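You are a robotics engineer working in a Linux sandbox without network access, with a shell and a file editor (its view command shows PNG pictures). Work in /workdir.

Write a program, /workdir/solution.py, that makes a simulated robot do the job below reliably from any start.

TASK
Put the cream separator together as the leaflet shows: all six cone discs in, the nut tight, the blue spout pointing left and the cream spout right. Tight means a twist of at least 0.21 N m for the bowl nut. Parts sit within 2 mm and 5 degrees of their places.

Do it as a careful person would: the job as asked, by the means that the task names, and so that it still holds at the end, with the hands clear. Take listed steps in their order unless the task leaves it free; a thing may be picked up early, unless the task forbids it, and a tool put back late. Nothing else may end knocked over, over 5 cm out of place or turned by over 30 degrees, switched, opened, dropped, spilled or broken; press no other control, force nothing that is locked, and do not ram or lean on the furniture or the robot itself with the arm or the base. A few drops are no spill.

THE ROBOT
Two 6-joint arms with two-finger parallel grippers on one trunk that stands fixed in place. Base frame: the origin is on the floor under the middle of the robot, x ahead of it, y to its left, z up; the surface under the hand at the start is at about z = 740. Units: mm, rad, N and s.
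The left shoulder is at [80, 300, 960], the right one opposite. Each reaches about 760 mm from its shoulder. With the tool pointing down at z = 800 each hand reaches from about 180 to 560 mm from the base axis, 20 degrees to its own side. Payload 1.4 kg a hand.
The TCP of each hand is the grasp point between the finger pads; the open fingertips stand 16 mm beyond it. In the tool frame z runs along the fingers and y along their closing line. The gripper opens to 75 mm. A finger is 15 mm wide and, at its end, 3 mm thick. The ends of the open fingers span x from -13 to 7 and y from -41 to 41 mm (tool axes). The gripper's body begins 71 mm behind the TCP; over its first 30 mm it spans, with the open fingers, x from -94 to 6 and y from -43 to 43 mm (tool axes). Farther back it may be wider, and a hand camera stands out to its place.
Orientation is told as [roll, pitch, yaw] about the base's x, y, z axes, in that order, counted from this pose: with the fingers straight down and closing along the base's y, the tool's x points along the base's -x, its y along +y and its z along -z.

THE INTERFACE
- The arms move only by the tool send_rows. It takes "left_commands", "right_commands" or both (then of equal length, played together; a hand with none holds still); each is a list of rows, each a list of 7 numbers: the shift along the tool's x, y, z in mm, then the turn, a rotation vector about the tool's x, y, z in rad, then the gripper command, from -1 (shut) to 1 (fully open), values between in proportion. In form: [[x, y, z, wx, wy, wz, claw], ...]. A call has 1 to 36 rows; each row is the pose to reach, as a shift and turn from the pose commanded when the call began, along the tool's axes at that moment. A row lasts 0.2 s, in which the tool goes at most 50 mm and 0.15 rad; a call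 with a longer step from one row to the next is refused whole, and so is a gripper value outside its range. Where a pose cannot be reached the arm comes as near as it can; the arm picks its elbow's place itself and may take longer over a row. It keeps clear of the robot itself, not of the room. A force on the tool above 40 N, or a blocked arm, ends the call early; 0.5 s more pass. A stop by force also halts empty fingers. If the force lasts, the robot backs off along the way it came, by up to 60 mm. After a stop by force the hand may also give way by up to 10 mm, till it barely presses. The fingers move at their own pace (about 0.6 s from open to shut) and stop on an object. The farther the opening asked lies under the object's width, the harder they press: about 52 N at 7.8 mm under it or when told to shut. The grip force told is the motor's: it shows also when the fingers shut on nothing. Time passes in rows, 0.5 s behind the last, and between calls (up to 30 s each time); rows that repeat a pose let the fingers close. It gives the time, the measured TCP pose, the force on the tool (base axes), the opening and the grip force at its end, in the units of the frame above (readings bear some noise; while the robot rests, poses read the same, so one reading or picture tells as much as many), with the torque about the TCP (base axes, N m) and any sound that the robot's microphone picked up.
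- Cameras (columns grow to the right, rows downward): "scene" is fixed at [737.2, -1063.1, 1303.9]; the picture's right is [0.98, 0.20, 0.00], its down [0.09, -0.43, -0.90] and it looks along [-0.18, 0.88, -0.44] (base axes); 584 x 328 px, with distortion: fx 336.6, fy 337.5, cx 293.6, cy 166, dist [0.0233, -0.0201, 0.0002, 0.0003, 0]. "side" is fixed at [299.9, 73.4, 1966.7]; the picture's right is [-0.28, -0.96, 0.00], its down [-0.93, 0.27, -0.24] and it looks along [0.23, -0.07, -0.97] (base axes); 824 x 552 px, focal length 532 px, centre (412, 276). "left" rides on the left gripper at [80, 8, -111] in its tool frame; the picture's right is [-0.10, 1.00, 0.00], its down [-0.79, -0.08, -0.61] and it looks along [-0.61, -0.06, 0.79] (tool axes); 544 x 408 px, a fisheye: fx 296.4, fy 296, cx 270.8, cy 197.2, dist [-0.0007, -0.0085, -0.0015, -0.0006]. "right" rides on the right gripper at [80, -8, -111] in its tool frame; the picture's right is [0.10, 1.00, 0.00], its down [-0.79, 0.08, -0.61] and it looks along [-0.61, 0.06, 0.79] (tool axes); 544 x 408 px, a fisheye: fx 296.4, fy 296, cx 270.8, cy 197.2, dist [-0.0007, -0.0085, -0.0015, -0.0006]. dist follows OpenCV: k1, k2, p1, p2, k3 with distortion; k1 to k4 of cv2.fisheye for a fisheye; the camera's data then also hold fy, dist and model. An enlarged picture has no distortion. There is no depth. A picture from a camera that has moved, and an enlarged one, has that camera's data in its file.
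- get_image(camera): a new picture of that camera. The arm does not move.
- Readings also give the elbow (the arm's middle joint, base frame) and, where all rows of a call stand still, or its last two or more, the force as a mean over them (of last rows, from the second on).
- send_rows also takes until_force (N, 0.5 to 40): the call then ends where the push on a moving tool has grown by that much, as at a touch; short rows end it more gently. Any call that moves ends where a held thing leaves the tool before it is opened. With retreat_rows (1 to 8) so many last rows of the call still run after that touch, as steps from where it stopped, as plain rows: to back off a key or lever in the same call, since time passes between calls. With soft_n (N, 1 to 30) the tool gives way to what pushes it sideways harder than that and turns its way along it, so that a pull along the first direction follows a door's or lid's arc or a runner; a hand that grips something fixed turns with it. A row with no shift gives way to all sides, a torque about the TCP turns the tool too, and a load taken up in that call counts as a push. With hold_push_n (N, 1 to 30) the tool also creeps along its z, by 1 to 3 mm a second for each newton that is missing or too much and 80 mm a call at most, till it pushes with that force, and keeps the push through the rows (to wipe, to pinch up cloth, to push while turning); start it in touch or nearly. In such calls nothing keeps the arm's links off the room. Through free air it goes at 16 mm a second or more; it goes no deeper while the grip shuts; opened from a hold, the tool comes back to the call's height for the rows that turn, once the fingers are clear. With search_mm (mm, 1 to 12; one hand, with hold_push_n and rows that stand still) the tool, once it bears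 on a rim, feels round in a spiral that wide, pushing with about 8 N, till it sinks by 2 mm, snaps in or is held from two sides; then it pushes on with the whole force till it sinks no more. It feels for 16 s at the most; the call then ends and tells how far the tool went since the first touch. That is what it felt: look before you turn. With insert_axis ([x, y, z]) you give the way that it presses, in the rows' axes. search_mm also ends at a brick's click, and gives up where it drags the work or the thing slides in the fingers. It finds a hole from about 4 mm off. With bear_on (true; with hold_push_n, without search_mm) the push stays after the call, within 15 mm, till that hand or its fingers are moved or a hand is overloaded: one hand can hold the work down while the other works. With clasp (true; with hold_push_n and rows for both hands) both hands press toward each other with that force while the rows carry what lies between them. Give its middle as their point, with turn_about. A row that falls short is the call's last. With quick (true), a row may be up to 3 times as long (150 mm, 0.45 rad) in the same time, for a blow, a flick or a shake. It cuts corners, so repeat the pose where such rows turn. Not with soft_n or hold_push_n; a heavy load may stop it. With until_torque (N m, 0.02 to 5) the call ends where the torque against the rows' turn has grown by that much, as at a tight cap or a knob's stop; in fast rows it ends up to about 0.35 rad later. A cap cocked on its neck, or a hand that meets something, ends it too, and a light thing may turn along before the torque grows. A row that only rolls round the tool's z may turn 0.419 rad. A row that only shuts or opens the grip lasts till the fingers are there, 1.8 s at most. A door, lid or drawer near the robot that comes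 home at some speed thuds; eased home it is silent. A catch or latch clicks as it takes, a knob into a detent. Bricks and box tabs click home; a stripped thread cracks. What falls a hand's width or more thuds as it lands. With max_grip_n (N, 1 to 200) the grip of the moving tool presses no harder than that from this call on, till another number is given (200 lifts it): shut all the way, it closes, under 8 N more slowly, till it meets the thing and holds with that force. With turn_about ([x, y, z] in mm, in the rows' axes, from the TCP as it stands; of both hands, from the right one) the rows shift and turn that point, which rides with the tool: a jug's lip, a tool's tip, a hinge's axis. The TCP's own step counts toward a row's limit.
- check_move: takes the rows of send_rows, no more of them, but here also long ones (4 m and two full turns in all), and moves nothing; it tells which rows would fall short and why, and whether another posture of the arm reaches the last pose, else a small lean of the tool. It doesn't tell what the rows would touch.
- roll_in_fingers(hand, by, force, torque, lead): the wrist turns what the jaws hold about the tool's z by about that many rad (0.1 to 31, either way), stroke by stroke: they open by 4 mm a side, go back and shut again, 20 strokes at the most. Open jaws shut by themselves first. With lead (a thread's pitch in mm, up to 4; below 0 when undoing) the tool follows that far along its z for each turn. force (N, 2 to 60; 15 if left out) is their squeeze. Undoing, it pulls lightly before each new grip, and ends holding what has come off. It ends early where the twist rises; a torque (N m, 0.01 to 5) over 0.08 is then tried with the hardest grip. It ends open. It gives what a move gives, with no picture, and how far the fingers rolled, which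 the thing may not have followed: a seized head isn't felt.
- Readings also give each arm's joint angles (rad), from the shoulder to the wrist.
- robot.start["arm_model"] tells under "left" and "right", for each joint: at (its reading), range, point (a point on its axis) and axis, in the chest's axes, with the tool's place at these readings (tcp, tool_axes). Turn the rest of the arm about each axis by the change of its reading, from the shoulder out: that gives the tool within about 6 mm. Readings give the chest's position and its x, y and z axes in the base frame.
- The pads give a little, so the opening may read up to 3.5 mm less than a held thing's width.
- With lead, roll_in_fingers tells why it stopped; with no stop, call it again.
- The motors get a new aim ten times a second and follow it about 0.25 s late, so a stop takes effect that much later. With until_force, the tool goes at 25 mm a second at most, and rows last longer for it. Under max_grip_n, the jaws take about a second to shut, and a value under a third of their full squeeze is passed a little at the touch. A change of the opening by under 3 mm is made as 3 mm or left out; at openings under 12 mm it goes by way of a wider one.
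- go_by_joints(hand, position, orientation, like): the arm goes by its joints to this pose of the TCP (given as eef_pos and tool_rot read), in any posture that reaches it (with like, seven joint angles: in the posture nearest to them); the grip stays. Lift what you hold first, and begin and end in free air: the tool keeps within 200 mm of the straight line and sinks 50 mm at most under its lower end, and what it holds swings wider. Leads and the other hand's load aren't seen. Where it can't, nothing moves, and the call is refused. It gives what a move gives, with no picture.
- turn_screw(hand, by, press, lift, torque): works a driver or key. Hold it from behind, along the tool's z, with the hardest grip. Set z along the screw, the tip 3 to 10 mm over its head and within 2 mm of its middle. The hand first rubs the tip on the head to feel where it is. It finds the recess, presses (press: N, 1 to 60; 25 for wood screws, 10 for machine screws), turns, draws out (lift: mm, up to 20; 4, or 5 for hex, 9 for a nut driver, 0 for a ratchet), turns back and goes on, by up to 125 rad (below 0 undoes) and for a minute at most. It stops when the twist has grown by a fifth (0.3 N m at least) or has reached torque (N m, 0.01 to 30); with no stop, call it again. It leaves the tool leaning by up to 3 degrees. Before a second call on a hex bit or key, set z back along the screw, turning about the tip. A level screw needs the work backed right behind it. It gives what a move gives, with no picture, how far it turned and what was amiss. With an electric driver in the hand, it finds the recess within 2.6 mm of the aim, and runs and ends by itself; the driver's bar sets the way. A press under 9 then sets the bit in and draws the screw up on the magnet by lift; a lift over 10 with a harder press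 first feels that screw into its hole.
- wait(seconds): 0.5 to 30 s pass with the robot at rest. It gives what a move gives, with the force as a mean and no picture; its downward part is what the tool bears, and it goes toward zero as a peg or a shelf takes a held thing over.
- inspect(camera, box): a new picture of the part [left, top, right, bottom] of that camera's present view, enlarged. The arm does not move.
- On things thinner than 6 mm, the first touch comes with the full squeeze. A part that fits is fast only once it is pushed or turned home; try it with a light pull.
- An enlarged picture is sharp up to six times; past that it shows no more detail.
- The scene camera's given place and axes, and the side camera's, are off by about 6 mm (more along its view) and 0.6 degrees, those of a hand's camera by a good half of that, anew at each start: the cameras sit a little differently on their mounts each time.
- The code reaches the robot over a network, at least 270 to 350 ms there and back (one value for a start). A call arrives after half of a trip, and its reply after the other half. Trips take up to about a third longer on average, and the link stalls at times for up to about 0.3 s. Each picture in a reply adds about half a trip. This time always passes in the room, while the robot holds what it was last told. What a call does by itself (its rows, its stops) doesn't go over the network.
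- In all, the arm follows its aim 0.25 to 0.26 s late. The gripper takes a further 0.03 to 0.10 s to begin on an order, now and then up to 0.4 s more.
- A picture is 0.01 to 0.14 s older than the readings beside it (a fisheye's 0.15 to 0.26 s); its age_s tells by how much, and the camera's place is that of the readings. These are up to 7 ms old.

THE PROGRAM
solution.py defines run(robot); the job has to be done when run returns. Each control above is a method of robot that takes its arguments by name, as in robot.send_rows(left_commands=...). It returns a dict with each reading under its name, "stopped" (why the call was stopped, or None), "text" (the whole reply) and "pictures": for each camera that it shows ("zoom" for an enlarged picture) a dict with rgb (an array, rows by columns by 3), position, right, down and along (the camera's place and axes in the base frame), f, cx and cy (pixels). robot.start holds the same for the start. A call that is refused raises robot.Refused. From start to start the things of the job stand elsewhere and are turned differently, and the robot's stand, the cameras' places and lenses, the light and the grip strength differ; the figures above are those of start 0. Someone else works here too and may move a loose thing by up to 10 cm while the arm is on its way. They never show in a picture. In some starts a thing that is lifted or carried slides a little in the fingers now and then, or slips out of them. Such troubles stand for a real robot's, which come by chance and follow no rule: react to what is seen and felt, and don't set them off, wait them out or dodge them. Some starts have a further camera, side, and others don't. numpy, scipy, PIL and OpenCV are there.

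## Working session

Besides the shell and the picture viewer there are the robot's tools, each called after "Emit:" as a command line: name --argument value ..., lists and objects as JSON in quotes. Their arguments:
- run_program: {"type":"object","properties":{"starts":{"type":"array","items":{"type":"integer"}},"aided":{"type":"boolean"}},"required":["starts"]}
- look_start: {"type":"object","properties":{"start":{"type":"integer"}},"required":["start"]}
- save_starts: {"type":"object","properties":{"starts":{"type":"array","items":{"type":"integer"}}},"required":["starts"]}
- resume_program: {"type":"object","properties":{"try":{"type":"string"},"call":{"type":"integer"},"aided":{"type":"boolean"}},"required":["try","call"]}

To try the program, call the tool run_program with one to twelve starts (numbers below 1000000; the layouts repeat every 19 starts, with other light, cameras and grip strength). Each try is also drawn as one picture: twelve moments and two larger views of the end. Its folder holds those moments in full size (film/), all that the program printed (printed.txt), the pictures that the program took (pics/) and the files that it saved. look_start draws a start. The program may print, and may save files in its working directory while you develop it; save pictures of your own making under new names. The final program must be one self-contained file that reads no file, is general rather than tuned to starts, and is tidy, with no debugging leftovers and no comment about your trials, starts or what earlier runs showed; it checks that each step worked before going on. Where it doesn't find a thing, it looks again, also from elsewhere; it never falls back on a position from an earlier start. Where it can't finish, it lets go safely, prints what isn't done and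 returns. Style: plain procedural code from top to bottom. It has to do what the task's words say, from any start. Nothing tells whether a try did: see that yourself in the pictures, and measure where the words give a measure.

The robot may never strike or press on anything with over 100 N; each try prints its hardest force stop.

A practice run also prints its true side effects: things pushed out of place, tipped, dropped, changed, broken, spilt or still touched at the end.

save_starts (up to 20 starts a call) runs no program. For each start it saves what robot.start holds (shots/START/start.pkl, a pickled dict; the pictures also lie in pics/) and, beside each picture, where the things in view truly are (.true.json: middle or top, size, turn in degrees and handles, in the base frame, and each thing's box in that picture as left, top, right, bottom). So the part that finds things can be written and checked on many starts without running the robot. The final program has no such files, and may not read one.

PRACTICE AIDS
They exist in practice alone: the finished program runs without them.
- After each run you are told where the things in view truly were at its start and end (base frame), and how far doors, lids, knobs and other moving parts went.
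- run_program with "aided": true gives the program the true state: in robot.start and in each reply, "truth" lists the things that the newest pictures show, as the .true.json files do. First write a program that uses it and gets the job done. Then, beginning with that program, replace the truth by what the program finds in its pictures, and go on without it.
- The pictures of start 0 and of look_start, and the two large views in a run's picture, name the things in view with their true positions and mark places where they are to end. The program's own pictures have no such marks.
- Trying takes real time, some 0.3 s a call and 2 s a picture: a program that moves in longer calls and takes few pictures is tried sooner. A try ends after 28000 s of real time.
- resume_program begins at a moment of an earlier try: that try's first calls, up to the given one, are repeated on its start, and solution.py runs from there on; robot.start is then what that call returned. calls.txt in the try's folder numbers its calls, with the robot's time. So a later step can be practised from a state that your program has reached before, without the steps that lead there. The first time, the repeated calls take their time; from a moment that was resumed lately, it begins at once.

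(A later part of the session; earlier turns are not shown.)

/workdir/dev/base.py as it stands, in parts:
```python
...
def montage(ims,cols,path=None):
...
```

```bash
cd /workdir; cat src/09*.py src/10*.py
```

```text
# ---------------------------------------------------------------- room to move
# The hand and what it holds are covered with balls (x, y, z, radius); all else is turned shapes.

FAR, CELL = 80.0, 0.5


def distance_map(section):
    """The distance to a turned shape, by height and radius."""
    outside = np.ones((int((190 + 2 * FAR) / CELL), int((90 + FAR) / CELL)), np.uint8)
    cv2.fillPoly(outside, [np.round((section[:, :2] + [0, FAR]) / CELL).astype(np.int32)], 0)
    return cv2.distanceTransform(outside, cv2.DIST_L2, cv2.DIST_MASK_PRECISE) * CELL


DISTANCE = {shape: distance_map(section) for shape, section in SECTION.items()}


def hand_balls(hand, opening):
    """The balls round the fingertips, and those round the rest of the hand."""
    z = np.array([14, 7, 0, -7, -14, -23, -33, -44, -56])
    half = np.interp(-z, -FINGER_OUTER[:, 2], FINGER_OUTER[:, 1]) / 2
    front = np.interp(-z, [-15, 3, 24, 62], [-4.6, -19.5, -32.2, -58]) + 0.7 * half
    back = 6.7 - 0.7 * half
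    fingers = np.vstack([np.c_[x, sign * (opening / 2 + half), z, half]
                         for x in (front, (front + back) / 2, back) for sign in (1, -1)])
    body = [(x, y, depth, 6) for x in (0, -30, -60, -88) for y in (-37, -18, 0, 18, 37) for depth in (-72, -95)]
    camera = [(x, y * SIDE[hand], depth, 0) for x in (80, 108) for y in (-3, 8, 19) for depth in (-106, -128)]
    wrist = [(60, 0, -125, 14), (30, 0, -130, 14), (-44, 0, -125, 32), (-44, 0, -160, 34), (-95, 0, -180, 42),
             (-44, 0, -200, 42), (-44, 0, -240, 42)]
    return fingers[fingers[:, 2] > -15], np.vstack([fingers[fingers[:, 2] <= -15], body, camera, wrist])


def part_balls(kind, T):
    rings = [carry_points(place, circle(r, z, int(r / 2.5) + 1)) for shape, place in solids(kind, T)
             for r, z, _ in np.vstack([SECTION[shape], (SECTION[shape][1:] + SECTION[shape][:-1]) / 2])]
    points = np.vstack(rings)
    points = points[np.unique(np.round(points / 12), axis=0, return_index=True)[1]]
    return np.c_[points, np.full(len(points), 2)]


def note_fixtures():
    """Takes from the first look where the pegs and the crank stand, and which part of the bench is known to be there."""
    base = part_pose('base')[:3, 3]
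    world.fixtures = [('crank', pose(base + [0, 0, 29], spin(1, np.pi / 2)))]
    pegs = {name: np.r_[part_pose(name)[:2, 3], TABLE] for name in ON_BOARD
            if name in world.parts and part_pose(name)[2, 3] > BOARD_TOP + 6}
    for name, place in pegs.items():
        world.fixtures += [('board', pose(place)), ('peg', pose(place))]
        if name == 'ring' and len(pegs) > 1:
            way = sorted((other - place for other in pegs.values()), key=np.linalg.norm)[1]
            for angle in np.arctan2(way[1], way[0]) + np.arange(4) * np.pi / 2:
                world.fixtures.append(('bar', pose(place + [0, 0, 16], spin(2, angle) @ spin(1, np.pi / 2))))
    feet = [carry_points(part_pose(name), circle(RADIUS[part.kind], 0, 12)) for name, part in world.parts.items()]
    world.bench = cv2.convexHull(np.vstack(feet)[:, :2].astype(np.float32))


def obstacles(name=None, ahead=False):
    """All that stands about but the named part; ahead: as things will stand when that part's turn comes."""
    places = {other: part_pose(other) for other, part in world.parts.items() if part.on not in SIDE and other != name}
    if ahead:
        places.update({other: seated(other) for other in ORDER[:ORDER.index(name)]})
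    return world.fixtures + [solid for other, T in places.items() for solid in solids(kind_of(other), T)]


def gap(poses, balls, things, walls=True):
    """For each pose, how near the balls come to the things, and to the bench and the leaflet behind the base."""
    points = carry_points(poses, balls[:, :3]).astype(np.float32)
    least = np.full(points.shape[:-1], FAR, np.float32)
    if not points.size:
        return least.min(-1)
    if walls:
        base = part_pose('base')[:3, 3]
        leaflet = np.maximum(base[0] + 195 - points[..., 0], base[1] + 80 - points[..., 1])
        least = np.minimum(least, np.minimum(points[..., 2] - TABLE, leaflet))
    low, high = points.reshape(-1, 3).min(0), points.reshape(-1, 3).max(0)
    for shape, T in things:
        middle = carry_points(T, [0, 0, HEIGHT[shape] / 2])
        if np.linalg.norm(middle - np.clip(middle, low, high)) < np.hypot(RADIUS[shape], HEIGHT[shape] / 2) + 60:
            x, y, z = np.moveaxis((points - T[:3, 3].astype(np.float32)) @ T[:3, :3].astype(np.float32), -1, 0)
            rows, columns = DISTANCE[shape].shape
            at = np.clip((z + FAR) / CELL, 0, rows - 1), np.minimum(np.sqrt(x * x + y * y) / CELL, columns - 1)
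            least = np.minimum(least, DISTANCE[shape][at[0].astype(np.int32), at[1].astype(np.int32)])
    return (least - balls[:, 3]).min(-1)


def reach_margin(hand, tools):
    """How far within the arm's reach and its joints' ranges these poses lie, on a scale like that of the gaps."""
    joints, slack = joints_for(hand, tools)
    return np.minimum((slack - 4) / 2, 60 * (np.minimum(joints - JOINT_LOW, JOINT_HIGH - joints).min(-1) - 0.02))


def drawn_in(hand, T, least=0):
    """T, brought toward the shoulder by that much at least, and as far as the arm's reach demands."""
    way = (shoulder(hand) - T[:3, 3]) * [1, 1, 0]
    tries = shifted(T, np.arange(least, 300, 10)[:, None] * way / np.linalg.norm(way))
    return tries[np.argmax(joints_for(hand, tries)[1] > 6)]


def route(hand, goal, opening):
    """The stops on the way to a pose that best keeps the hand and its load off all things, and within reach."""
    start, name, things = tool_pose(hand), held_by(hand), obstacles()
    balls = np.vstack(hand_balls(hand, opening))
    if name:
        balls = np.vstack([balls, part_balls(kind_of(name), local_pose(name))])
    ways = [[goal]]
    for height in np.arange(min(start[2, 3], goal[2, 3]) + 30, 1140, 40):
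        for pull in (0, 90):
            stops = [drawn_in(hand, raised(T, max(0, height - T[2, 3])), pull) for T in (start, goal)]
            ways.append([T for T, end in zip(stops, (start, goal)) if not np.allclose(T, end)] + [goal])
    best, least, tightest, dice = None, np.inf, 0, np.random.default_rng(0)
    for k in range(len(ways) + 300):
        if k >= len(ways) and tightest > 10:
            break
        way = ways[k] if k < len(ways) else varied(start, best, dice)
        poses = np.array([T for a, b in zip([start] + way, way) for T in between(a, b, 12, 0.08)])
        margin = reach_margin(hand, poses)
        cost = 0.8 * len(poses) + 5 * len(way) + 30 * np.sum(np.maximum(0, -margin))
        if cost < least:
            room = gap(poses, balls, things)
            cost += np.sum(np.maximum(0, 30 - room) ** 2 / 30 + 50 * np.maximum(0, 7 - room))
        if cost < least:
            best, least, tightest = way, cost, min(room.min(), 12 + 4 * margin.min())
    return best


def varied(start, way, dice):
    """A way with one of its stops shifted and turned at random, or with a stop more."""
    way, k = list(way), dice.integers(len(way))
    if k == len(way) - 1 or len(way) < 4 and dice.random() < 0.3:
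        before = ([start] + way)[k]
        way.insert(k, nudged(before, difference(way[k], before) * dice.random()))
    way[k] = nudged(way[k], dice.normal(size=6) * [40, 40, 30, 0, 0, 0.2] * dice.choice([0.4, 1]))
    return way


def travel(hand, goal, opening=None):
    heavy = held_by(hand) and WEIGHT[kind_of(held_by(hand))] > 1
    way = route(hand, goal, world.arms[hand].opening if opening is None else opening)
    return move(hand, *way, step=30 if heavy else 44, opening=opening)


# ---------------------------------------------------------------- choosing grips

def grip(wall, low, top, opening, width, force, tilts, slant=0, lean=0):
    """wall: the radius at which the fingers pinch a wall (0: they take the part between them); low and top: the
    heights of the fingers' lowest corner and of the gripped face's top; slant: how far the part may lean on its way
    over the spindle; lean: that of the wall."""
    return SimpleNamespace(wall=wall, low=low, top=top, opening=opening, width=width, force=force,
                           tilts=np.array(tilts) * DEG, slant=slant * DEG, lean=lean * DEG)


GRIP = {
    'ring': grip(33.8, -3, 4, 16, 4.3, 10, (40, 44, 47, 50), slant=16),
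    'disc': grip(0, -6.5, 1, 75, 58.5, 15, (38, 42, 45, 48, 51), slant=10),
    'necked disc': grip(0, 20, 36, 45, 23.8, 20, (40, 45, 50, 55)),
    'hood': grip(0, 53, 67, 55, 32.8, 30, (45, 50, 55, 60, 64, 68)),
    'nut': grip(0, 3.5, 12, 43, 27.4, 20, (40, 43, 46, 49), slant=6),
    'milk spout': grip(60, 24, 42, 16, 4.5, 200, (45, 50, 55, 58)),
    'cream spout': grip(60, 24, 42, 16, 4.5, 200, (45, 50, 55, 58)),
    'chamber': grip(34.5, 42, 56, 16, 4.5, 200, (50, 55, 59, 62, 64)),
    'float': grip(0, 14, 25, 26, 11.5, 15, (42, 47, 51, 56), slant=6),
    'can': grip(82.8, 66, 86, 28, 5, 200, (50, 55, 60, 65, 69, 74), lean=7),
}
FINGER_CORNER = np.array([6.7, 0, 15])
TURNS = np.arange(36) * 10 * DEG


def way_down(hover, gates, seat, arrival=204):
    """Heights of a part's foot above the base's: just before it can first catch, past each place where it may catch
    on the spindle (at the last of them it is let go), when it sits, and on arriving over the spindle."""
    return SimpleNamespace(arrival=arrival, hover=hover, gates=gates, seat=seat)


WAY_DOWN = {
    'ring': way_down(140, [124], 108),
    **{name: way_down(178, [162, 120 + 4 * n], 114 + 4 * n) for n, name in enumerate(DISCS)},
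    'necked disc': way_down(178, [162, 144], 137.5),
    'hood': way_down(144, [129, 115], 112),
    'nut': way_down(194, [186], 188),
    'milk spout': way_down(112, [], 100),
    'cream spout': way_down(154, [], 136),
    'chamber': way_down(183, [], 172),
    'float': way_down(236, [], 198, 244),
    'can': way_down(233, [], 220, 244),
}
ON_SPINDLE = ['ring', 'disc', 'necked disc', 'hood', 'nut']
NUT_DOWN = WAY_DOWN['hood'].seat + HEIGHT['hood']
POINTING = {'milk spout': np.pi / 2, 'cream spout': -np.pi / 2}


def on_axis(height, yaw=0.0):
    return part_pose('base') @ pose([0, 0, height], spin(2, yaw))


def seated(name):
    return on_axis(NUT_DOWN if name == 'nut' else WAY_DOWN[name].seat, POINTING.get(name, 0.0))


def upright(T):
    return pose(T[:3, 3], spin(2, yaw_of(T)))


def grip_pose(kind, tilt, side=0, flat=False):
    """The tool's pose in the frame of a part, which may lie flat on a surface that fingers and camera can't pass."""
    way = GRIP[kind]
    low = max(way.low, 0.3, 8 + 101.3 * np.sin(tilt) - 121 * np.cos(tilt)) if flat else way.low
    axes = spin(0, -side * way.lean) @ tool_axes(tilt, 0)
    ahead = max(0, (way.top - low) * np.tan(tilt) - 7) / 3
    return pose([ahead, side * way.wall, low] - axes @ FINGER_CORNER, axes)


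def grips_of(kind, flat):
    """All grips on a part: a row for each tilt and side, a column for each turn round it."""
    first = [grip_pose(kind, tilt, side, flat) for tilt in GRIP[kind].tilts for side in ((1, -1) if GRIP[kind].wall else (0,))]
    return pose(axes=spin(2, TURNS)) @ np.array(first)[:, None]


def slanted(kind, T, grips, angle):
    """The tool's poses for grips on a part at T, tilted further by the angle about the part's hole or its foot."""
    tools, pivot = T @ grips, carry_points(T, [0, 0, HEIGHT[kind] if kind in ON_SPINDLE else 0])
    yaw = np.arctan2(tools[..., 1, 2], tools[..., 0, 2])
    return pose(pivot, spin(2, yaw) @ spin(1, -angle) @ spin(2, -yaw)) @ shifted(tools, -pivot)


def effort(hand, kind, tools, highest, T, things, spare=0):
    """What it costs in risk to hold a part at T with the tool in these poses, and to rise to the highest ones."""
    margin = np.minimum(reach_margin(hand, tools), reach_margin(hand, highest)) + spare
    tips, rest = hand_balls(hand, GRIP[kind].opening)
    apart = [(shape, P) for shape, P in things
             if shape == 'bar' or shape != 'board' and np.linalg.norm(P[:2, 3] - T[:2, 3]) > 15]
    for poses in (tools, raised(tools, 35), raised(tools, 70)):
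        near = margin > 0
        room = np.minimum(gap(poses[near], rest, things), gap(poses[near], tips, apart, walls=False))
        margin[near] = np.minimum(margin[near], room - 4 + spare)
    return np.where(margin > 0, 6 / np.maximum(margin, 1e-3), np.inf) + 0.5 * joints_for(hand, tools)[0][..., 4] ** 2


def bench_effort(name, T, grips, things):
    """The effort of each hand's grips on a part at T; shallow grips cost more."""
    kind, tools = kind_of(name), T @ grips
    way = GRIP[kind]
    depth = (way.top - (grips @ np.r_[FINGER_CORNER, 1])[..., 2]) / (way.top - max(way.low, 0.3))
    shallow = np.where(depth > 0.45, 6 * np.maximum(0, 1 - depth), np.inf)
    return np.array([effort(hand, kind, tools, raised(tools, 30), T, things) for hand in SIDE]) + shallow


def base_effort(hand, name, grips, things, spare=0):
    """The effort of setting a part on the base with these grips."""
    kind, down, yaw = kind_of(name), WAY_DOWN[name], POINTING.get(name, 0.0)
    T, above = on_axis([down.seat, *down.gates][-1], yaw), on_axis(down.arrival, yaw)
    costs = []
    for slant in {0.0, GRIP[kind].slant / 2, GRIP[kind].slant}:
        tools, highest = slanted(kind, T, grips, slant), slanted(kind, above, grips, slant + 4 * DEG)
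        costs.append(effort(hand, kind, tools, highest, T, things, spare) + 0.1 * slant / DEG)
    return np.min(costs, 0)


def free_spots(name, things):
    """Places on the bench where a part can be set down, and what it costs for each way that it may point there."""
    kind = kind_of(name)
    balls, found = part_balls(kind, np.eye(4)), []
    for spot in GRID[::4, ::4].reshape(-1, 2):
        if cv2.pointPolygonTest(world.bench, tuple(spot), True) > 0.8 * RADIUS[kind]:
            turns = TURNS if name in POINTING else np.zeros(1)
            room = gap(pose([*spot, TABLE], spin(2, turns)), balls, things, walls=False) - 6
            if room.max() > 0:
                found.append((pose([*spot, TABLE]), np.where(room > 0, 6 / np.maximum(room, 1e-3), np.inf) + 0 * TURNS))
    return found


def plan(name):
    """The next move toward the base: a hand, its grip on the part, and the place on the bench where it is to go first
    (None for the base). Going by way of the bench turns a spout round, passes a part to the other hand, or gets it
    out of a corner before the parts that come earlier shut it in."""
    kind, T, now, then = kind_of(name), upright(part_pose(name)), obstacles(name), obstacles(name, ahead=True)
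    grips = grips_of(kind, T[2, 3] < BOARD_TOP + 6 or world.parts[name].on == 'base' and kind in ('ring', 'disc'))
    own = np.zeros((2, *grips.shape[:2]))
    if name in POINTING:
        room = [gap(grips, np.vstack(hand_balls(hand, GRIP[kind].opening)), [('tube', TUBE)], walls=False) for hand in SIDE]
        own = np.where(np.array(room) > 8, 0, np.inf)
    direct = 2 * np.array([base_effort(hand, name, grips, then) for hand in SIDE])
    direct = own + (direct if name in POINTING else direct.min(2, keepdims=True))
    costs, targets = bench_effort(name, T, grips, then) + direct, np.full(own.shape, None)
    picking = bench_effort(name, T, grips, now) + own
    spots = free_spots(name, now) if costs.min() > 6 and np.isfinite(picking).any() else []
    if spots:
        turns = range(len(TURNS))
        places = [spot @ pose(axes=spin(2, yaw)) for spot, _ in spots for yaw in TURNS]
        placing, taking = [np.stack([np.roll(efforts, -turn, -1) + own for turn in turns], 1).reshape(-1, *own.shape)
                           for efforts in (np.array([bench_effort(name, spot, grips, things) for spot, _ in spots])
                                           for things in (now, then))]
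        holding = direct
        for _ in range(3):
            onward = 3 + (taking + holding).min((1, 2, 3)) + np.ravel([cost for _, cost in spots])
            relay = placing + onward[:, None, None, None]
            holding = np.minimum(direct, relay.min(0))
        targets = np.where(picking + relay.min(0) < costs, relay.argmin(0), None)
        costs = np.minimum(costs, picking + relay.min(0))
    best = np.unravel_index(np.argmin(costs), own.shape)
    if not np.isfinite(costs[best]):
        return None
    return SimpleNamespace(hand=list(SIDE)[best[0]], grip=grips[best[1:]], cost=costs[best],
                           spot=None if targets[best] is None else places[targets[best]])


def far_holds(kind):
    """Holds for drawing a part nearer: the tool's pose in the part's frame, the opening, and a cost. The fingers
    pinch the part short of its middle, or, shut, hook over the near side of its rim."""
    way, found = GRIP[kind], []
    for tilt in way.tilts[-3:] if kind != 'chamber' else []:
        for side in (1, -1) if way.wall else (0,):
            T = grip_pose(kind, tilt, side, True)
            corner = carry_points(T, FINGER_CORNER)
            depth = min(11, way.top - corner[2])
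            for share in (0, 0.15, 0.3, 0.45) if depth > 5 else ():
                ends = -share * (way.wall or way.width / 2) - np.array([0, depth * np.tan(tilt)])
                across = np.sqrt(np.maximum(0, way.wall ** 2 - ends ** 2))
                shift = np.array([ends[0], side * across.mean(), way.top - depth]) - corner
                found.append((shifted(T, shift), min(75, way.opening + np.ptp(across)), 10 * share))
    if kind in ('chamber', 'hood', *POINTING):
        tips, rim = hand_balls('left', 0)[0], SECTION[kind][SECTION[kind][:, 1] == way.top, 0][1]
        for tilt in np.arange(40, 76, 5) * DEG:
            for roll in np.array([-105, -80, -55, 0, 55, 80, 105]) * DEG:
                axes = tool_axes(tilt, 0) @ spin(2, roll)
                for inset in (8, 13, 18):
                    tools = pose([[inset - rim, 0, way.top - depth] for depth in range(-8, 12)] - axes @ [1, 0, 15], axes)
                    free = np.argmax(np.r_[gap(tools, tips, [(kind, np.eye(4))], walls=False), -1] < 0)
                    found.append((tools[free - 1], 0, 10 / max(1, free - 7) + (5 if kind == 'hood' else 0) + 12 / inset))
    return found


def plan_drawing(name, distance):
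    """The hand, hold and opening that best draw a part by that distance toward the robot; None if there are none."""
    kind, T, things = kind_of(name), upright(part_pose(name)), obstacles(name)
    turns, best = pose(axes=spin(2, TURNS)), None
    ways = -distance * (T @ turns)[:, :3, 0]
    room = gap(shifted(np.tile(T, (len(TURNS), 1, 1)), ways), part_balls(kind, np.eye(4)), things, walls=False)
    for hold, opening, cost in far_holds(kind):
        tools = T @ turns @ hold
        for hand in SIDE:
            tips, rest = hand_balls(hand, opening)
            margin = np.minimum(reach_margin(hand, tools), reach_margin(hand, raised(tools, 25)))
            for poses in (tools, raised(tools, 30), shifted(tools, ways)):
                near = margin > 0
                clear = np.minimum(gap(poses[near], rest, things + solids(kind, T)), gap(poses[near], tips, things))
                margin[near] = np.minimum(margin[near], clear - 4)
            costs = np.where(margin > 0, cost + 6 / np.maximum(margin, 1e-3) + np.maximum(0, 5 - room), np.inf)
            if costs.min() < (best.cost if best else np.inf):
                best = SimpleNamespace(hand=hand, grip=turns[costs.argmin()] @ hold, opening=opening,
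                                       way=ways[costs.argmin()], cost=costs.min())
    return best
```

```bash
cd /workdir; cat dev/full.py; cat dev/dbg.py | head -150; ls runs/038_start55 | head -20; grep -n "float" runs/038_start55/trace.txt | tail -60 | cut -c1-220
```

```text
# ---- tracing of the whole job
DBG.save=True
def _pl(r,name):
    if r is not None:
        G=upright(part_pose(name))@r.grip; say('PLAN',name,r.hand,'tilt %.0f head %.0f cost %.1f'%(np.arccos(-G[2,2])/DEG,np.arctan2(G[1,2],G[0,2])/DEG,r.cost),'spot',None if r.spot is None else short(r.spot),'slack %.0f'%joints_for(r.hand,G)[1])
    else: say('PLAN',name,'NONE')
watched('plan',_pl)
watched('set_grip',lambda r,h,o,f=200: o==0 and tell(h,'gripped'))
watched('lower',lambda r,h,n,y,z: tell(h,'lowered %s to %.0f is %.1f off %s lean %.1f'%(r,z,foot_of(n),part_pose(n)[:2,3]-on_axis(foot_of(n))[:2,3],lean_of(part_pose(n))/DEG)))
_follow=follow
def follow(hand,path,forces=None,opening=None,free=False,**o):
    r=_follow(hand,path,forces,opening,free,**o)
    if forces is not None: tell(hand,('stroke' if o else 'wiggled')+' %s'%r)
    return r
def _si(r,h,n,T):
    say('SITS',n,'%.2f'%miss(n),*((local_pose(n)[:3,3],'lean %.1f yaw %.1f'%(lean_of(local_pose(n))/DEG,yaw_of(local_pose(n))/DEG)) if n in world.parts else ()))
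    if DBG.truth: say('TRUTH',' | '.join('%s %s z%.0f t%s%s'%(k,T[:2,3],T[2,3],t['tilt'],' y%s'%t['yaw'] if 'spout' in k or k=='nut' else '') for k,T,t in true_things(DBG.truth) if np.linalg.norm(T[:2,3]-part_pose('base')[:2,3])<25 and (k==kind_of(n) or k in('hood','nut','necked disc') or ORDER.index(n)>10>1 and k not in('disc','ring'))),'axis',on_axis(WAY_DOWN[n].seat)[:3,3])
    if ORDER.index(n)>10: say('STACK',*[local_pose(o)[:2,3] for o in ORDER[10:] if o in world.parts and world.parts[o].on=='base'])
watched('check_seat',_si)
def _held(tag,n):
    T=inverse(part_pose('base'))@part_pose(n); say(tag,n,T[:3,3],'axis',T[:2,2]/DEG,*(['yaw %.1f'%(yaw_of(T)/DEG)] if n in POINTING else []))
watched('line_up',lambda r,h,n,*a:_held('lined',n))
_let_go=let_go
def let_go(h,n): _held('LETGO',n); _let_go(h,n)
watched('plan_drawing',lambda r,n,d:say('DRAW',n,short(r),*(() if r is None else ('tilt %.0f'%(np.arccos(-r.grip[2,2])/DEG),'from',part_pose(n)[:3,3]))))
def _ti(r):
    if DBG.truth: say('TRUTH',[t for t in DBG.truth if 'nut' in t['name']])
watched('tighten',_ti)
watched('ring_shows',lambda r,h:say('RING',r))
watched('settle',lambda r,h,T,w=1.2,tries=3,free=True:tries==8 and _held('nested',held_by(h)))
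def _ro(r,h,g,o):
    poses=np.array([T for a,b in zip([tool_pose(h)]+r,r) for T in between(a,b,15,0.1)]); n=held_by(h); balls=np.vstack(hand_balls(h,o)+((part_balls(kind_of(n),local_pose(n)),) if n else ()))
    g=gap(poses,balls,obstacles()); m=reach_margin(h,poses).min()
    if g.min()<10 or m<0: say('route',h[0],[tuple(T[:3,3].round().astype(int).tolist()) for T in r],'gap %.0f (ends %.0f %.0f) reach %.1f'%(g.min(),g[0],g[-1],m))
watched('route',_ro)
for n in ('take','set_on','set_down','tighten','find_again','draw_near','make_ready','put_aside'): traced(n)
traced('first_look',quiet=True,after=lambda r:say('missing',[n for n in ORDER if n not in world.parts]))
traced('find_missing',quiet=True)
traced('fit',before=lambda n:(checkpoint(n+' clock %.0f'%DBG.clock)))
_run=run
def run(robot):
    t0=time.strftime('%H:%M'); _run(Counted(robot)); say('END clock',DBG.clock); print('calls',DBG.calls,'clock',DBG.clock,'wall',t0,time.strftime('%H:%M'))
# ---- development aids (never part of the final program)
import pickle, time, functools
NAME={'sealing ring':'ring','cone disc':'disc','bowl hood':'hood','bowl nut':'nut','float chamber':'chamber','milk can':'can'}
DBG=SimpleNamespace(n=0,save=True,quiet=False,moves=False,log=[],calls=0,last=None,lines=[],depth=0,echo=False,clock=0,truth=False)
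np.set_printoptions(suppress=True,precision=1,linewidth=170)
def say(*a):
    line=' '.join(str(x) for x in a); DBG.lines.append('[%d] '%DBG.calls+'  '*DBG.depth+line)
    if DBG.echo: print(DBG.lines[-1])
    else: open('trace.txt','a').write(DBG.lines[-1]+'\n')
def true_things(tr):
    out=[]
    for t in tr:
        k=NAME.get(t['name'],t['name'])
        if k not in SECTION: continue
        y=t['yaw']*DEG; c=np.array(t['centre'][:2])
        if k.endswith('spout'): c=c-37*np.array([np.cos(y),np.sin(y)])
        out.append([k,pose([*c,t['foot_top_z'][0]],spin(2,y)),t])
    return out
_match=match
def match(picture,expected,prior,edges_at):
    r=_match(picture,expected,prior,edges_at); DBG.match=(r[0],expected,edges_at); return r
_refine=refine
def refine(picture,T,expected,prior,edges_at):
    r=_refine(picture,T,expected,prior,edges_at); DBG.match=(r[0],expected,edges_at); return r
_observe=observe
def observe(picture,name,need=0.5):
    fit=_observe(picture,name,need); T,E,edges_at=DBG.match
    if DBG.quiet: return fit
    DBG.n+=1; W=eye_pose(picture)@T
    say('see#%d'%DBG.n,picture['hand'][0],'z' if picture.get('model') is None else 'w',name,'fit %.2f'%fit,'OK' if fit>=need else 'NO','at',W[:3,3],'axis',W[:2,2]/DEG,*(['yaw %.1f'%(yaw_of(W)/DEG)] if 'spout' in name else []),'inno',difference(T,E)[:3])
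    if DBG.save:
        im=(255*(picture['rgb']/255.)**0.7).astype(np.uint8)
        for u in drawn(picture,T,edges_at(T,5))[0]: cv2.circle(im,(int(u[0]*8),int(u[1]*8)),6,(0,255,0) if fit>=need else (255,0,0),-1,cv2.LINE_AA,3)
        im=np.ascontiguousarray(im[::-1,::-1]); cv2.putText(im,'%d %s %.2f'%(DBG.n,name,fit),(4,16),0,0.55,(255,255,0),1)
        cv2.imwrite('see_%03d.jpg'%DBG.n,im[...,::-1],[1,80])
    return fit
def tell(hand,what=''):
    a=world.arms[hand]; T=tool_pose(hand)
    say(what,hand[0],'tcp',T[:3,3],'open %.1f'%a.opening,'F',a.force,'M',np.round(a.torque*100))
def truth_now(*kinds):
    r=world.robot.get_image(camera='side' if 'side' in world.robot.start['pictures'] else 'scene')
    for k,T,t in true_things(r.get('truth',[])):
        if k in kinds: say('TRUE',k,T[:3,3],'top',t['foot_top_z'][1],'tilt',t['tilt'],'yaw',t['yaw'])
def snap(tag,cam='scene',X=None,half=25):
    p=world.robot.start['pictures'][cam]; c=project(p,carry_points(inverse(camera_pose(p)),np.array(X,float)))
    im=world.robot.inspect(camera=cam,box=[int(c[0]-half),int(c[1]-half),int(c[0]+half),int(c[1]+half)])['pictures']['zoom']['rgb']
    cv2.imwrite('snap_%s.jpg'%tag,(255*(im/255.)**0.7).astype(np.uint8)[...,::-1])
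def checkpoint(tag):
    d={k:v for k,v in vars(world).items() if k!='robot'}; d['_start']=world.robot.start; d['_calls']=DBG.calls
    d['_start']={k:v for k,v in d['_start'].items() if k!='pictures'}|{'pictures':{c:{k:v for k,v in p.items() if k!='rgb'} for c,p in d['_start']['pictures'].items()}}
    pickle.dump(d,open('world_%03d.pkl'%DBG.calls,'wb')); say('CHECKPOINT',tag)
class Counted:
    def __init__(s,robot,start=None): s.r=robot; s.start=start or robot.start; s.Refused=robot.Refused
    def __getattr__(s,k):
        f=getattr(s.r,k)
        def g(**kw):
            DBG.calls+=1; r=f(**kw); DBG.last=r; DBG.clock=r.get('clock',DBG.clock)
            if r.get('truth'): DBG.truth=r['truth']
            if r.get('stopped'): say('STOPPED',r['stopped'])
            if r.get('sound'): say('SOUND',r['sound'])
            if k=='wait': say('wait')
            return r
        return g
def restore(robot,path):
    d=pickle.load(open(path,'rb')); DBG.calls=d.pop('_calls'); st=d.pop('_start'); vars(world).update(d); world.robot=Counted(robot,st)
    if 'left_eef_pos' in robot.start: note(robot.start)
def short(x):
    if isinstance(x,SimpleNamespace): return '{'+' '.join('%s=%s'%(k,'%.0f'%(v/DEG) if k in('tilt','heading','slant') else short(v)) for k,v in vars(x).items())+'}'
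    if isinstance(x,np.ndarray): return '<%s y%.0f>'%(x[:3,3].round(),yaw_of(x)/DEG) if x.shape==(4,4) else str(x) if x.size<8 else '..'
    if isinstance(x,(float,np.floating)): return '%.1f'%x
    if isinstance(x,(list,tuple)): return '('+','.join(short(v) for v in x[:4])+')'
    if isinstance(x,dict): return '..'
    return getattr(x,'__name__',None) or str(x)
def traced(name,quiet=False,after=None,before=None):
    if name not in globals(): return
    f=globals()[name]
    def g(*a,**k):
        if before: before(*a,**k)
        say('>',name,*map(short,a)); DBG.depth+=1; q=DBG.quiet; DBG.quiet=q or quiet
        try: r=f(*a,**k)
        finally: DBG.depth-=1; DBG.quiet=q
        if r is not None: say('<',name,short(r))
        if after: after(r,*a,**k)
        return r
    globals()[name]=g
def watched(name,after):
    if name not in globals(): return
    f=globals()[name]
    def g(*a,**k):
        r=f(*a,**k); after(r,*a,**k); return r
    globals()[name]=g
calls.txt
film
film.png
pics
printed.txt
side.pkl
solution.py
trace.txt
world_917.pkl
world_944.pkl
world_980.pkl
438:[1119]   see#160 r z float fit 0.80 OK at [ 599.7 -200.1  937.5] axis [-0.1 -0.3] inno [-1.9 -0.5  3.3]
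440:[1125]   see#161 r z float fit 0.55 OK at [ 597.4 -200.6  987.3] axis [ 0.1 -0.1] inno [ 0.8  0.  -0.2]
442:[1125] > set_on right float
443:[1127]   see#162 r z float fit 0.74 OK at [ 595.7 -202.6  985.1] axis [-0.6 -0.8] inno [ 0.2 -0.1  0.4]
447:[1128]   see#166 l z float fit 0.65 OK at [ 597.9 -212.9  984.3] axis [-1.4 -0.2] inno [-5.4 -1.2  8. ]
448:[1129]   lined float [ -0.1  -0.2 242.5] axis [-0.2 -0. ]
449:[1131]   see#167 r z float fit 0.77 OK at [ 596.7 -200.5  977.2] axis [ 0.3 -0.8] inno [ 0.  -0.2  1.2]
453:[1132]   see#171 l z float fit 0.68 OK at [ 600.1 -211.9  976.2] axis [-0.7 -0.1] inno [-5.2 -1.8  9.4]
454:[1132]   lined float [ -0.5  -0.1 236.1] axis [-0.   0.1]
455:[1134]   see#172 r z float fit 0.00 NO at [ 595.4 -199.4  941.1] axis [-0.  -0.7] inno [0. 0. 0.]
459:[1135]   see#176 l z float fit 0.00 NO at [ 595.3 -200.5  941.3] axis [ 0.  -0.6] inno [0. 0. 0.]
460:[1136]   nested float [  0.3  -0.1 200.6] axis [ 0.  -0.1]
461:[1136]   LETGO float [  0.3  -0.1 200.6] axis [ 0.  -0.1]
463:[1141] see#177 r z float fit 0.76 OK at [ 599.7 -200.8  937.4] axis [-0.5 -0.4] inno [ 0.1 -0.3  4.2]
467:[1142] see#181 l z float fit 0.00 NO at [ 596.6 -200.8  939.5] axis [-0.5 -0.4] inno [0. 0. 0.]
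469:[1145] see#183 l z float fit 0.41 NO at [ 598.  -197.   937.9] axis [-0.5 -0.5] inno [ 3.5 -2.2 -1.4]
470:[1145] SITS float 0.70 [  1.   1. 198.] lean 0.1 yaw 59.8
471:[1145] TRUTH necked disc [ 595. -200.] z877 t0 | hood [ 594. -200.] z852 t0 | milk spout [ 595.4 -200. ] z840 t0 y89.0 | cream spout [ 595. -200.] z876 t0 y-90.0 | chamber [ 595. -200.] z912 t0 | float [ 595. -200.] 
473:[1147] PLAN float right tilt 42 head 10 cost 3.2 spot None slack 77
474:[1147] > take right float <[-3.  3. 30.] y130>
475:[1149]   see#184 r w float fit 0.80 OK at [ 598.5 -199.4  936.9] axis [-0.1 -0.3] inno [ 1.2 -2.   1.8]
476:[1151]   see#185 r z float fit 0.82 OK at [ 599.2 -199.3  937.8] axis [-0.2 -0.3] inno [-0.1  0.2  3.3]
478:[1156]   see#186 r z float fit 0.56 OK at [ 596.3 -198.2  988.2] axis [ 0.3 -0.3] inno [0.9 0.7 0.4]
480:[1156] > set_on right float
481:[1158]   see#187 r z float fit 0.77 OK at [ 595.7 -200.4  984.1] axis [-0.3 -0.5] inno [-0.1 -0.2  0.8]
485:[1159]   see#191 l z float fit 0.68 OK at [ 597.6 -208.5  982.8] axis [-1.   0.3] inno [-5.  -1.4  8.2]
486:[1161]   lined float [ -0.1  -0.  244.2] axis [-0.1  0. ]
487:[1163]   see#192 r z float fit 0.77 OK at [ 596.7 -202.   977.7] axis [ 0.4 -0.9] inno [ 0.  -0.2  0.9]
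491:[1164]   see#196 l z float fit 0.67 OK at [ 599.5 -210.   976.5] axis [-0.4 -0.3] inno [-4.1 -1.8  8.2]
492:[1164]   lined float [ -0.4   0.3 236.3] axis [ 0.2 -0.1]
493:[1166]   see#197 r z float fit 0.00 NO at [ 598.9 -201.2  940.4] axis [-0.5 -0.8] inno [0. 0. 0.]
497:[1167]   see#201 l z float fit 0.00 NO at [ 598.6 -201.2  940.2] axis [-0.5 -0.7] inno [0. 0. 0.]
498:[1171]   nested float [  0.1  -0.1 199.6] axis [0.  0.1]
499:[1171]   LETGO float [  0.1  -0.1 199.6] axis [0.  0.1]
501:[1176] see#202 r z float fit 0.80 OK at [ 602.9 -201.1  935.4] axis [-1.5 -0.1] inno [-1.4 -1.6  7.7]
505:[1177] see#206 l z float fit 0.00 NO at [ 597.6 -203.1  939.6] axis [-1.4 -0.1] inno [0. 0. 0.]
507:[1180] see#208 l z float fit 0.45 OK at [ 599.9 -204.5  938. ] axis [-0.8 -0.4] inno [ 0.8 -2.1  2.7]
508:[1180] SITS float 1.10 [  1.9  -1.1 198. ] lean 0.3 yaw 59.8
509:[1180] TRUTH necked disc [ 595. -200.] z877 t0 | hood [ 594. -200.] z852 t0 | milk spout [ 595.4 -200. ] z840 t0 y89.0 | cream spout [ 595. -200.] z876 t0 y-90.0 | chamber [ 595. -200.] z912 t0 | float [ 595. -201.] 
511:[1182] PLAN float right tilt 42 head 10 cost 3.1 spot None slack 78
512:[1182] > take right float <[-3.  3. 30.] y130>
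513:[1184]   see#209 r w float fit 0.79 OK at [ 599.  -200.3  936.8] axis [-0.4 -0.3] inno [ 2.8 -2.   1.6]
514:[1186]   see#210 r z float fit 0.77 OK at [ 600.3 -200.3  937.4] axis [-0.1 -0.3] inno [-0.8 -0.1  3.8]
516:[1192]   see#211 r z float fit 0.54 OK at [ 597.6 -200.2  990.6] axis [-0.2 -0.3] inno [ 1.1  0.3 -0.3]
518:[1192] > set_on right float
519:[1194]   see#212 r z float fit 0.73 OK at [ 595.7 -201.2  986.6] axis [-0.6 -0.8] inno [ 0.1 -0.1  0.2]
523:[1195]   see#216 l z float fit 0.67 OK at [ 597.3 -209.3  986.5] axis [-1.3  0. ] inno [-5.2 -0.7  6.9]
524:[1196]   lined float [ -0.3  -0.7 243.7] axis [0.2 0. ]
525:[1198]   see#217 r z float fit 0.72 OK at [ 597.6 -202.   974.9] axis [ 0.6 -0.6] inno [-0.  -0.4  1.5]
529:[1199]   see#221 l z float fit 0.65 OK at [ 601.3 -214.5  974.1] axis [-0.2 -0.3] inno [-5.9 -1.7 10.5]
530:[1200]   lined float [  0.1  -1.2 236. ] axis [0.  0.1]
531:[1202]   see#222 r z float fit 0.00 NO at [ 597.1 -201.2  940.5] axis [-0.2 -0.7] inno [0. 0. 0.]
535:[1203]   see#226 l z float fit 0.00 NO at [ 597.4 -202.5  940.1] axis [-0.2 -0.7] inno [0. 0. 0.]
536:[1211]   nested float [  1.   -0.7 200.2] axis [-0.1 -0.2]
537:[1211]   LETGO float [  1.   -0.7 200.2] axis [-0.1 -0.2]
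539:[1216] see#227 r z float fit 0.78 OK at [ 606.6 -197.9  933. ] axis [-3.4 -1. ] inno [ 1.8 -2.5 12.6]
543:[1217] see#231 l z float fit 0.00 NO at [ 597.6 -201.4  939.8] axis [-3.4 -1. ] inno [0. 0. 0.]
545:[1220] see#233 l z float fit 0.53 OK at [ 619.1 -220.7  926.7] axis [-3.6 -1.3] inno [ 1.5 -7.  31.2]
546:[1220] SITS float 0.67 [  1.3   0.3 198. ] lean 0.7 yaw 70.1
547:[1220] TRUTH necked disc [ 595. -200.] z877 t0 | hood [ 594. -200.] z852 t0 | milk spout [ 595.4 -200. ] z840 t0 y89.0 | cream spout [ 595. -200.] z876 t0 y-90.0 | chamber [ 595. -200.] z912 t0 | float [ 595. -201.] 
```

```bash
cd /workdir; ls runs/038_start55/pics | tail -24 | tr '\n' ' '; cat dev/show.py; cat dev/floatfit.py | head -50
```

```text
973_zoom.json 973_zoom.png 976_right.json 976_right.png 977_zoom.json 977_zoom.png 982_zoom.json 982_zoom.png 983_zoom.json 983_zoom.png 985_right.json 985_right.png 987_zoom.json 987_zoom.png 991_zoom.json 991_zoom.png 993_zoom.json 993_zoom.png 994_zoom.json 994_zoom.png 997_zoom.json 997_zoom.png 998_zoom.json 998_zoom.png import sys,cv2,numpy as np,glob
sys.path.insert(0,'/workdir/dev')
from base import montage
d=sorted(glob.glob('/workdir/runs/'+sys.argv[1]+'*'))[0]; size=int(sys.argv[2]); ims=[]
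for a in sys.argv[3:]:
    f=f'{d}/see_{int(a):03d}.jpg' if a.isdigit() else f'{d}/snap_{a}.jpg' if '.' not in a else f'{d}/{a}'
    im=cv2.imread(f)[...,::-1]; k=size/max(im.shape[:2]); ims.append(cv2.resize(im,None,fx=k,fy=k,interpolation=cv2.INTER_AREA))
montage(ims,min(len(ims),1400//size),'/workdir/tmp/a.png')
from shape import *
import pickle
np.set_printoptions(precision=2,suppress=True)
V=pickle.load(open('/workdir/runs/034_start39/float.pkl','rb')); views=[]
for p,T,f in V:
    C=np.linalg.inv(T); p=dict(p,position=C[:3,3],right=C[:3,0],down=C[:3,1],along=C[:3,2],R=C[:3,:3]); views.append((p,(0,0,0)))
def make(q): return [(0,0),(29-q['b'],0),(29,q['b']),(29,q['h']-q['c']),(29-q['c'],q['h']),(q['rk'],q['hk']),(q['rk'],q['top']-q['d']),(q['rk']-q['d'],q['top']),(0,q['top'])]
def make2(q): return [(0,q['z0']),(29,q['z0']),(29,q['h']),(q['rk'],q['hk']),(q['rk'],q['top']),(0,q['top'])]
par=dict(z0=0,h=8,rk=6,hk=10.7,top=24.3)
C=[1,2,3,4]
par,poses,e=fitshape(views,make2,par,['h','rk','hk','top'],C,halves=(9,7,5,4,3,3),shift=False)
print({k:round(float(v),2) for k,v in par.items()},e)
for (R,t),(p,_) in zip(poses,views): print(t,R[:2,2]*57.3,p['position'])
ims=[draw(p,R,t,make2(par),C)[::-1,::-1] for (p,_),(R,t) in zip(views,poses)]
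rs=lambda im:cv2.resize(im,(460,460),interpolation=cv2.INTER_AREA)
montage([rs(ims[i]) for i in (2,3,8)],3,'/workdir/tmp/a.png')
```

```bash
cd /workdir; ls runs/038_start55/pics | sort -n | grep png | tail -14 | tr '\n' ' '; tail -12 runs/038_start55/calls.txt | cut -c1-100; python - <<'E'
import cv2,numpy as np,glob,sys
sys.path.insert(0,'dev')
from base import montage
fs=sorted(glob.glob('runs/038_start55/pics/*zoom.png'),key=lambda f:int(f.split('/')[-1].split('_')[0]))[-6:]
ims=[cv2.resize((255*(cv2.imread(f)[::-1,::-1,::-1]/255.)**0.7).astype(np.uint8),(460,460),interpolation=cv2.INTER_AREA) for f in fs]
montage(ims,3,'tmp/a.png')
E
```

```text
1253_zoom.png 1255_right.png 1257_zoom.png 1263_zoom.png 1265_zoom.png 1266_zoom.png 1269_zoom.png 1270_zoom.png 1273_zoom.png 1274_zoom.png 1287_zoom.png 1288_zoom.png 1291_zoom.png 1293_zoom.png 1211 2797.2 s send_rows
1212 2798.8 s send_rows
1213 2800.4 s send_rows
1214 2803.4 s send_rows
1215 2806.5 s send_rows
1216 2806.8 s inspect
1217 2807.6 s inspect
1218 2812.0 s send_rows
1219 2818.3 s send_rows
1220 2818.6 s inspect
1221 2825.2 s send_rows
1222 2825.5 s inspect
```

View /workdir/tmp/a.png

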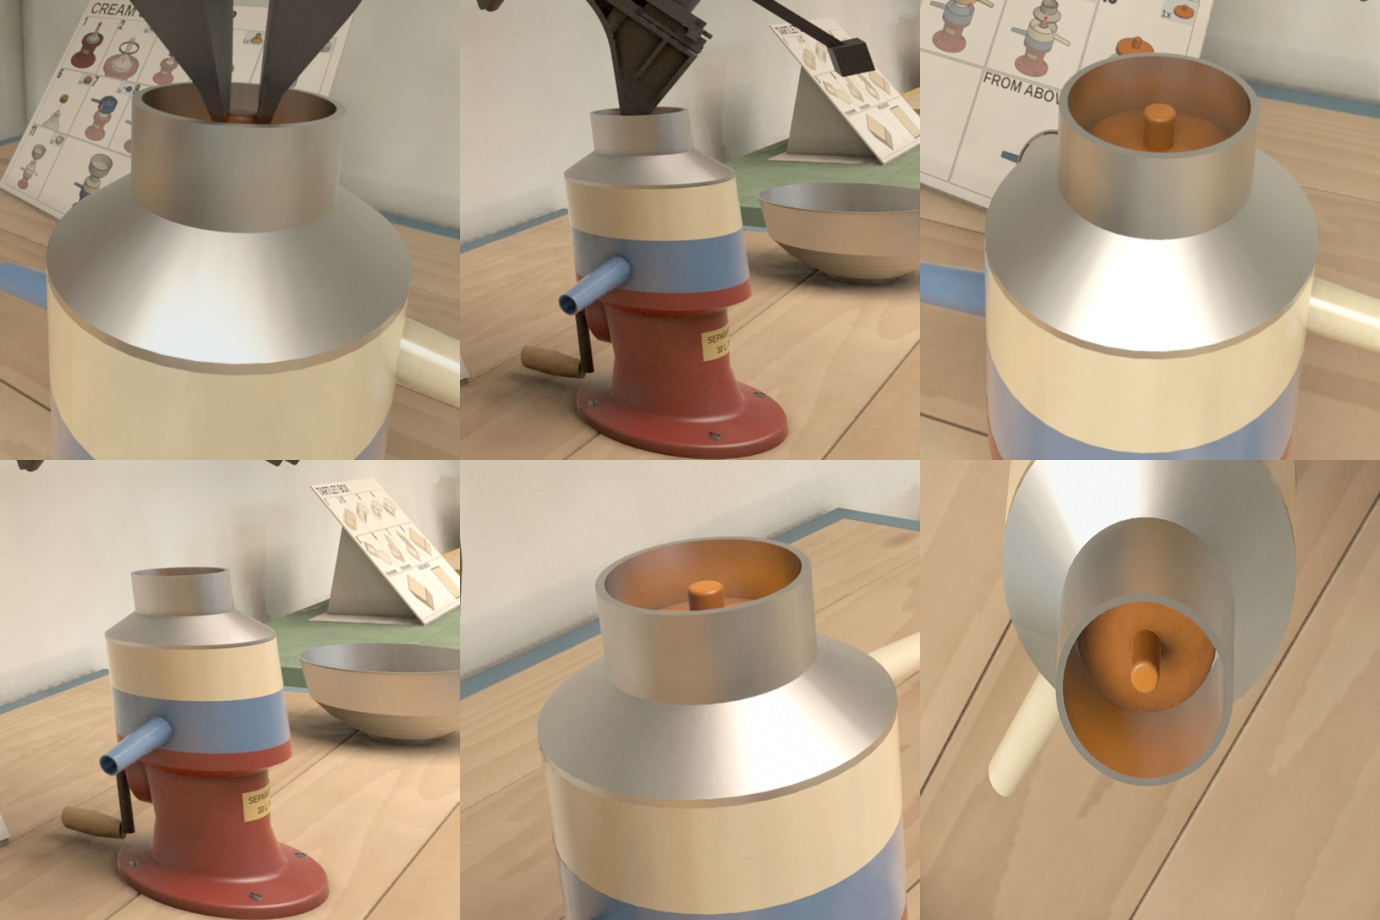

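```bash
cd /workdir; grep -n "see#.*z float" runs/038_start55/trace.txt | grep -v "^[0-9]*:\[[0-9]*\]   " | cut -c1-60 | tr '\n' ';'; cat runs/038_start55/pics/1287_zoom.json | tr -d '\n ' | cut -c1-600; echo; ls runs/038_start55/pics | sort -n | grep zoom.png | tail -64 | tr '\n' ' ' | sed 's/_zoom.png//g'
```

```text
348:[1039] see#102 r z float fit 0.82 OK at [ 600.  -200.8  ;352:[1040] see#106 l z float fit 0.00 NO at [ 596.1 -201.8  ;354:[1043] see#108 l z float fit 0.42 NO at [ 610.4 -216.6  ;386:[1074] see#127 r z float fit 0.74 OK at [ 598.7 -202.   ;390:[1075] see#131 l z float fit 0.00 NO at [ 596.5 -203.6  ;392:[1078] see#133 l z float fit 0.44 OK at [ 605.7 -211.2  ;424:[1107] see#152 r z float fit 0.81 OK at [ 599.9 -199.8  ;428:[1108] see#156 l z float fit 0.00 NO at [ 596.7 -201.5  ;430:[1111] see#158 l z float fit 0.52 OK at [ 595.8 -199.9  ;463:[1141] see#177 r z float fit 0.76 OK at [ 599.7 -200.8  ;467:[1142] see#181 l z float fit 0.00 NO at [ 596.6 -200.8  ;469:[1145] see#183 l z float fit 0.41 NO at [ 598.  -197.   ;501:[1176] see#202 r z float fit 0.80 OK at [ 602.9 -201.1  ;505:[1177] see#206 l z float fit 0.00 NO at [ 597.6 -203.1  ;507:[1180] see#208 l z float fit 0.45 OK at [ 599.9 -204.5  ;539:[1216] see#227 r z float fit 0.78 OK at [ 606.6 -197.9  ;543:[1217] see#231 l z float fit 0.00 NO at [ 597.6 -201.4  ;545:[1220] see#233 l z float fit 0.53 OK at [ 619.1 -220.7  ;{"position":[378.5,-257.3,1102.4],"right":[-0.2745,0.9573,-0.0907],"down":[0.1522,0.1364,0.9788],"along":[0.9494,0.2549,-0.1832],"f":825.5,"cx":228.3,"cy":653.7,"age_s":0.189}

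1107 1108 1111 1114 1118 1122 1124 1125 1128 1129 1132 1133 1143 1144 1147 1149 1153 1160 1162 1163 1165 1166 1168 1169 1177 1178 1181 1183 1189 1195 1197 1198 1201 1202 1204 1205 1211 1212 1215 1217 1221 1226 1228 1229 1233 1234 1237 1238 1247 1248 1251 1253 1257 1263 1265 1266 1269 1270 1273 1274 1287 1288 1291 1293 
```

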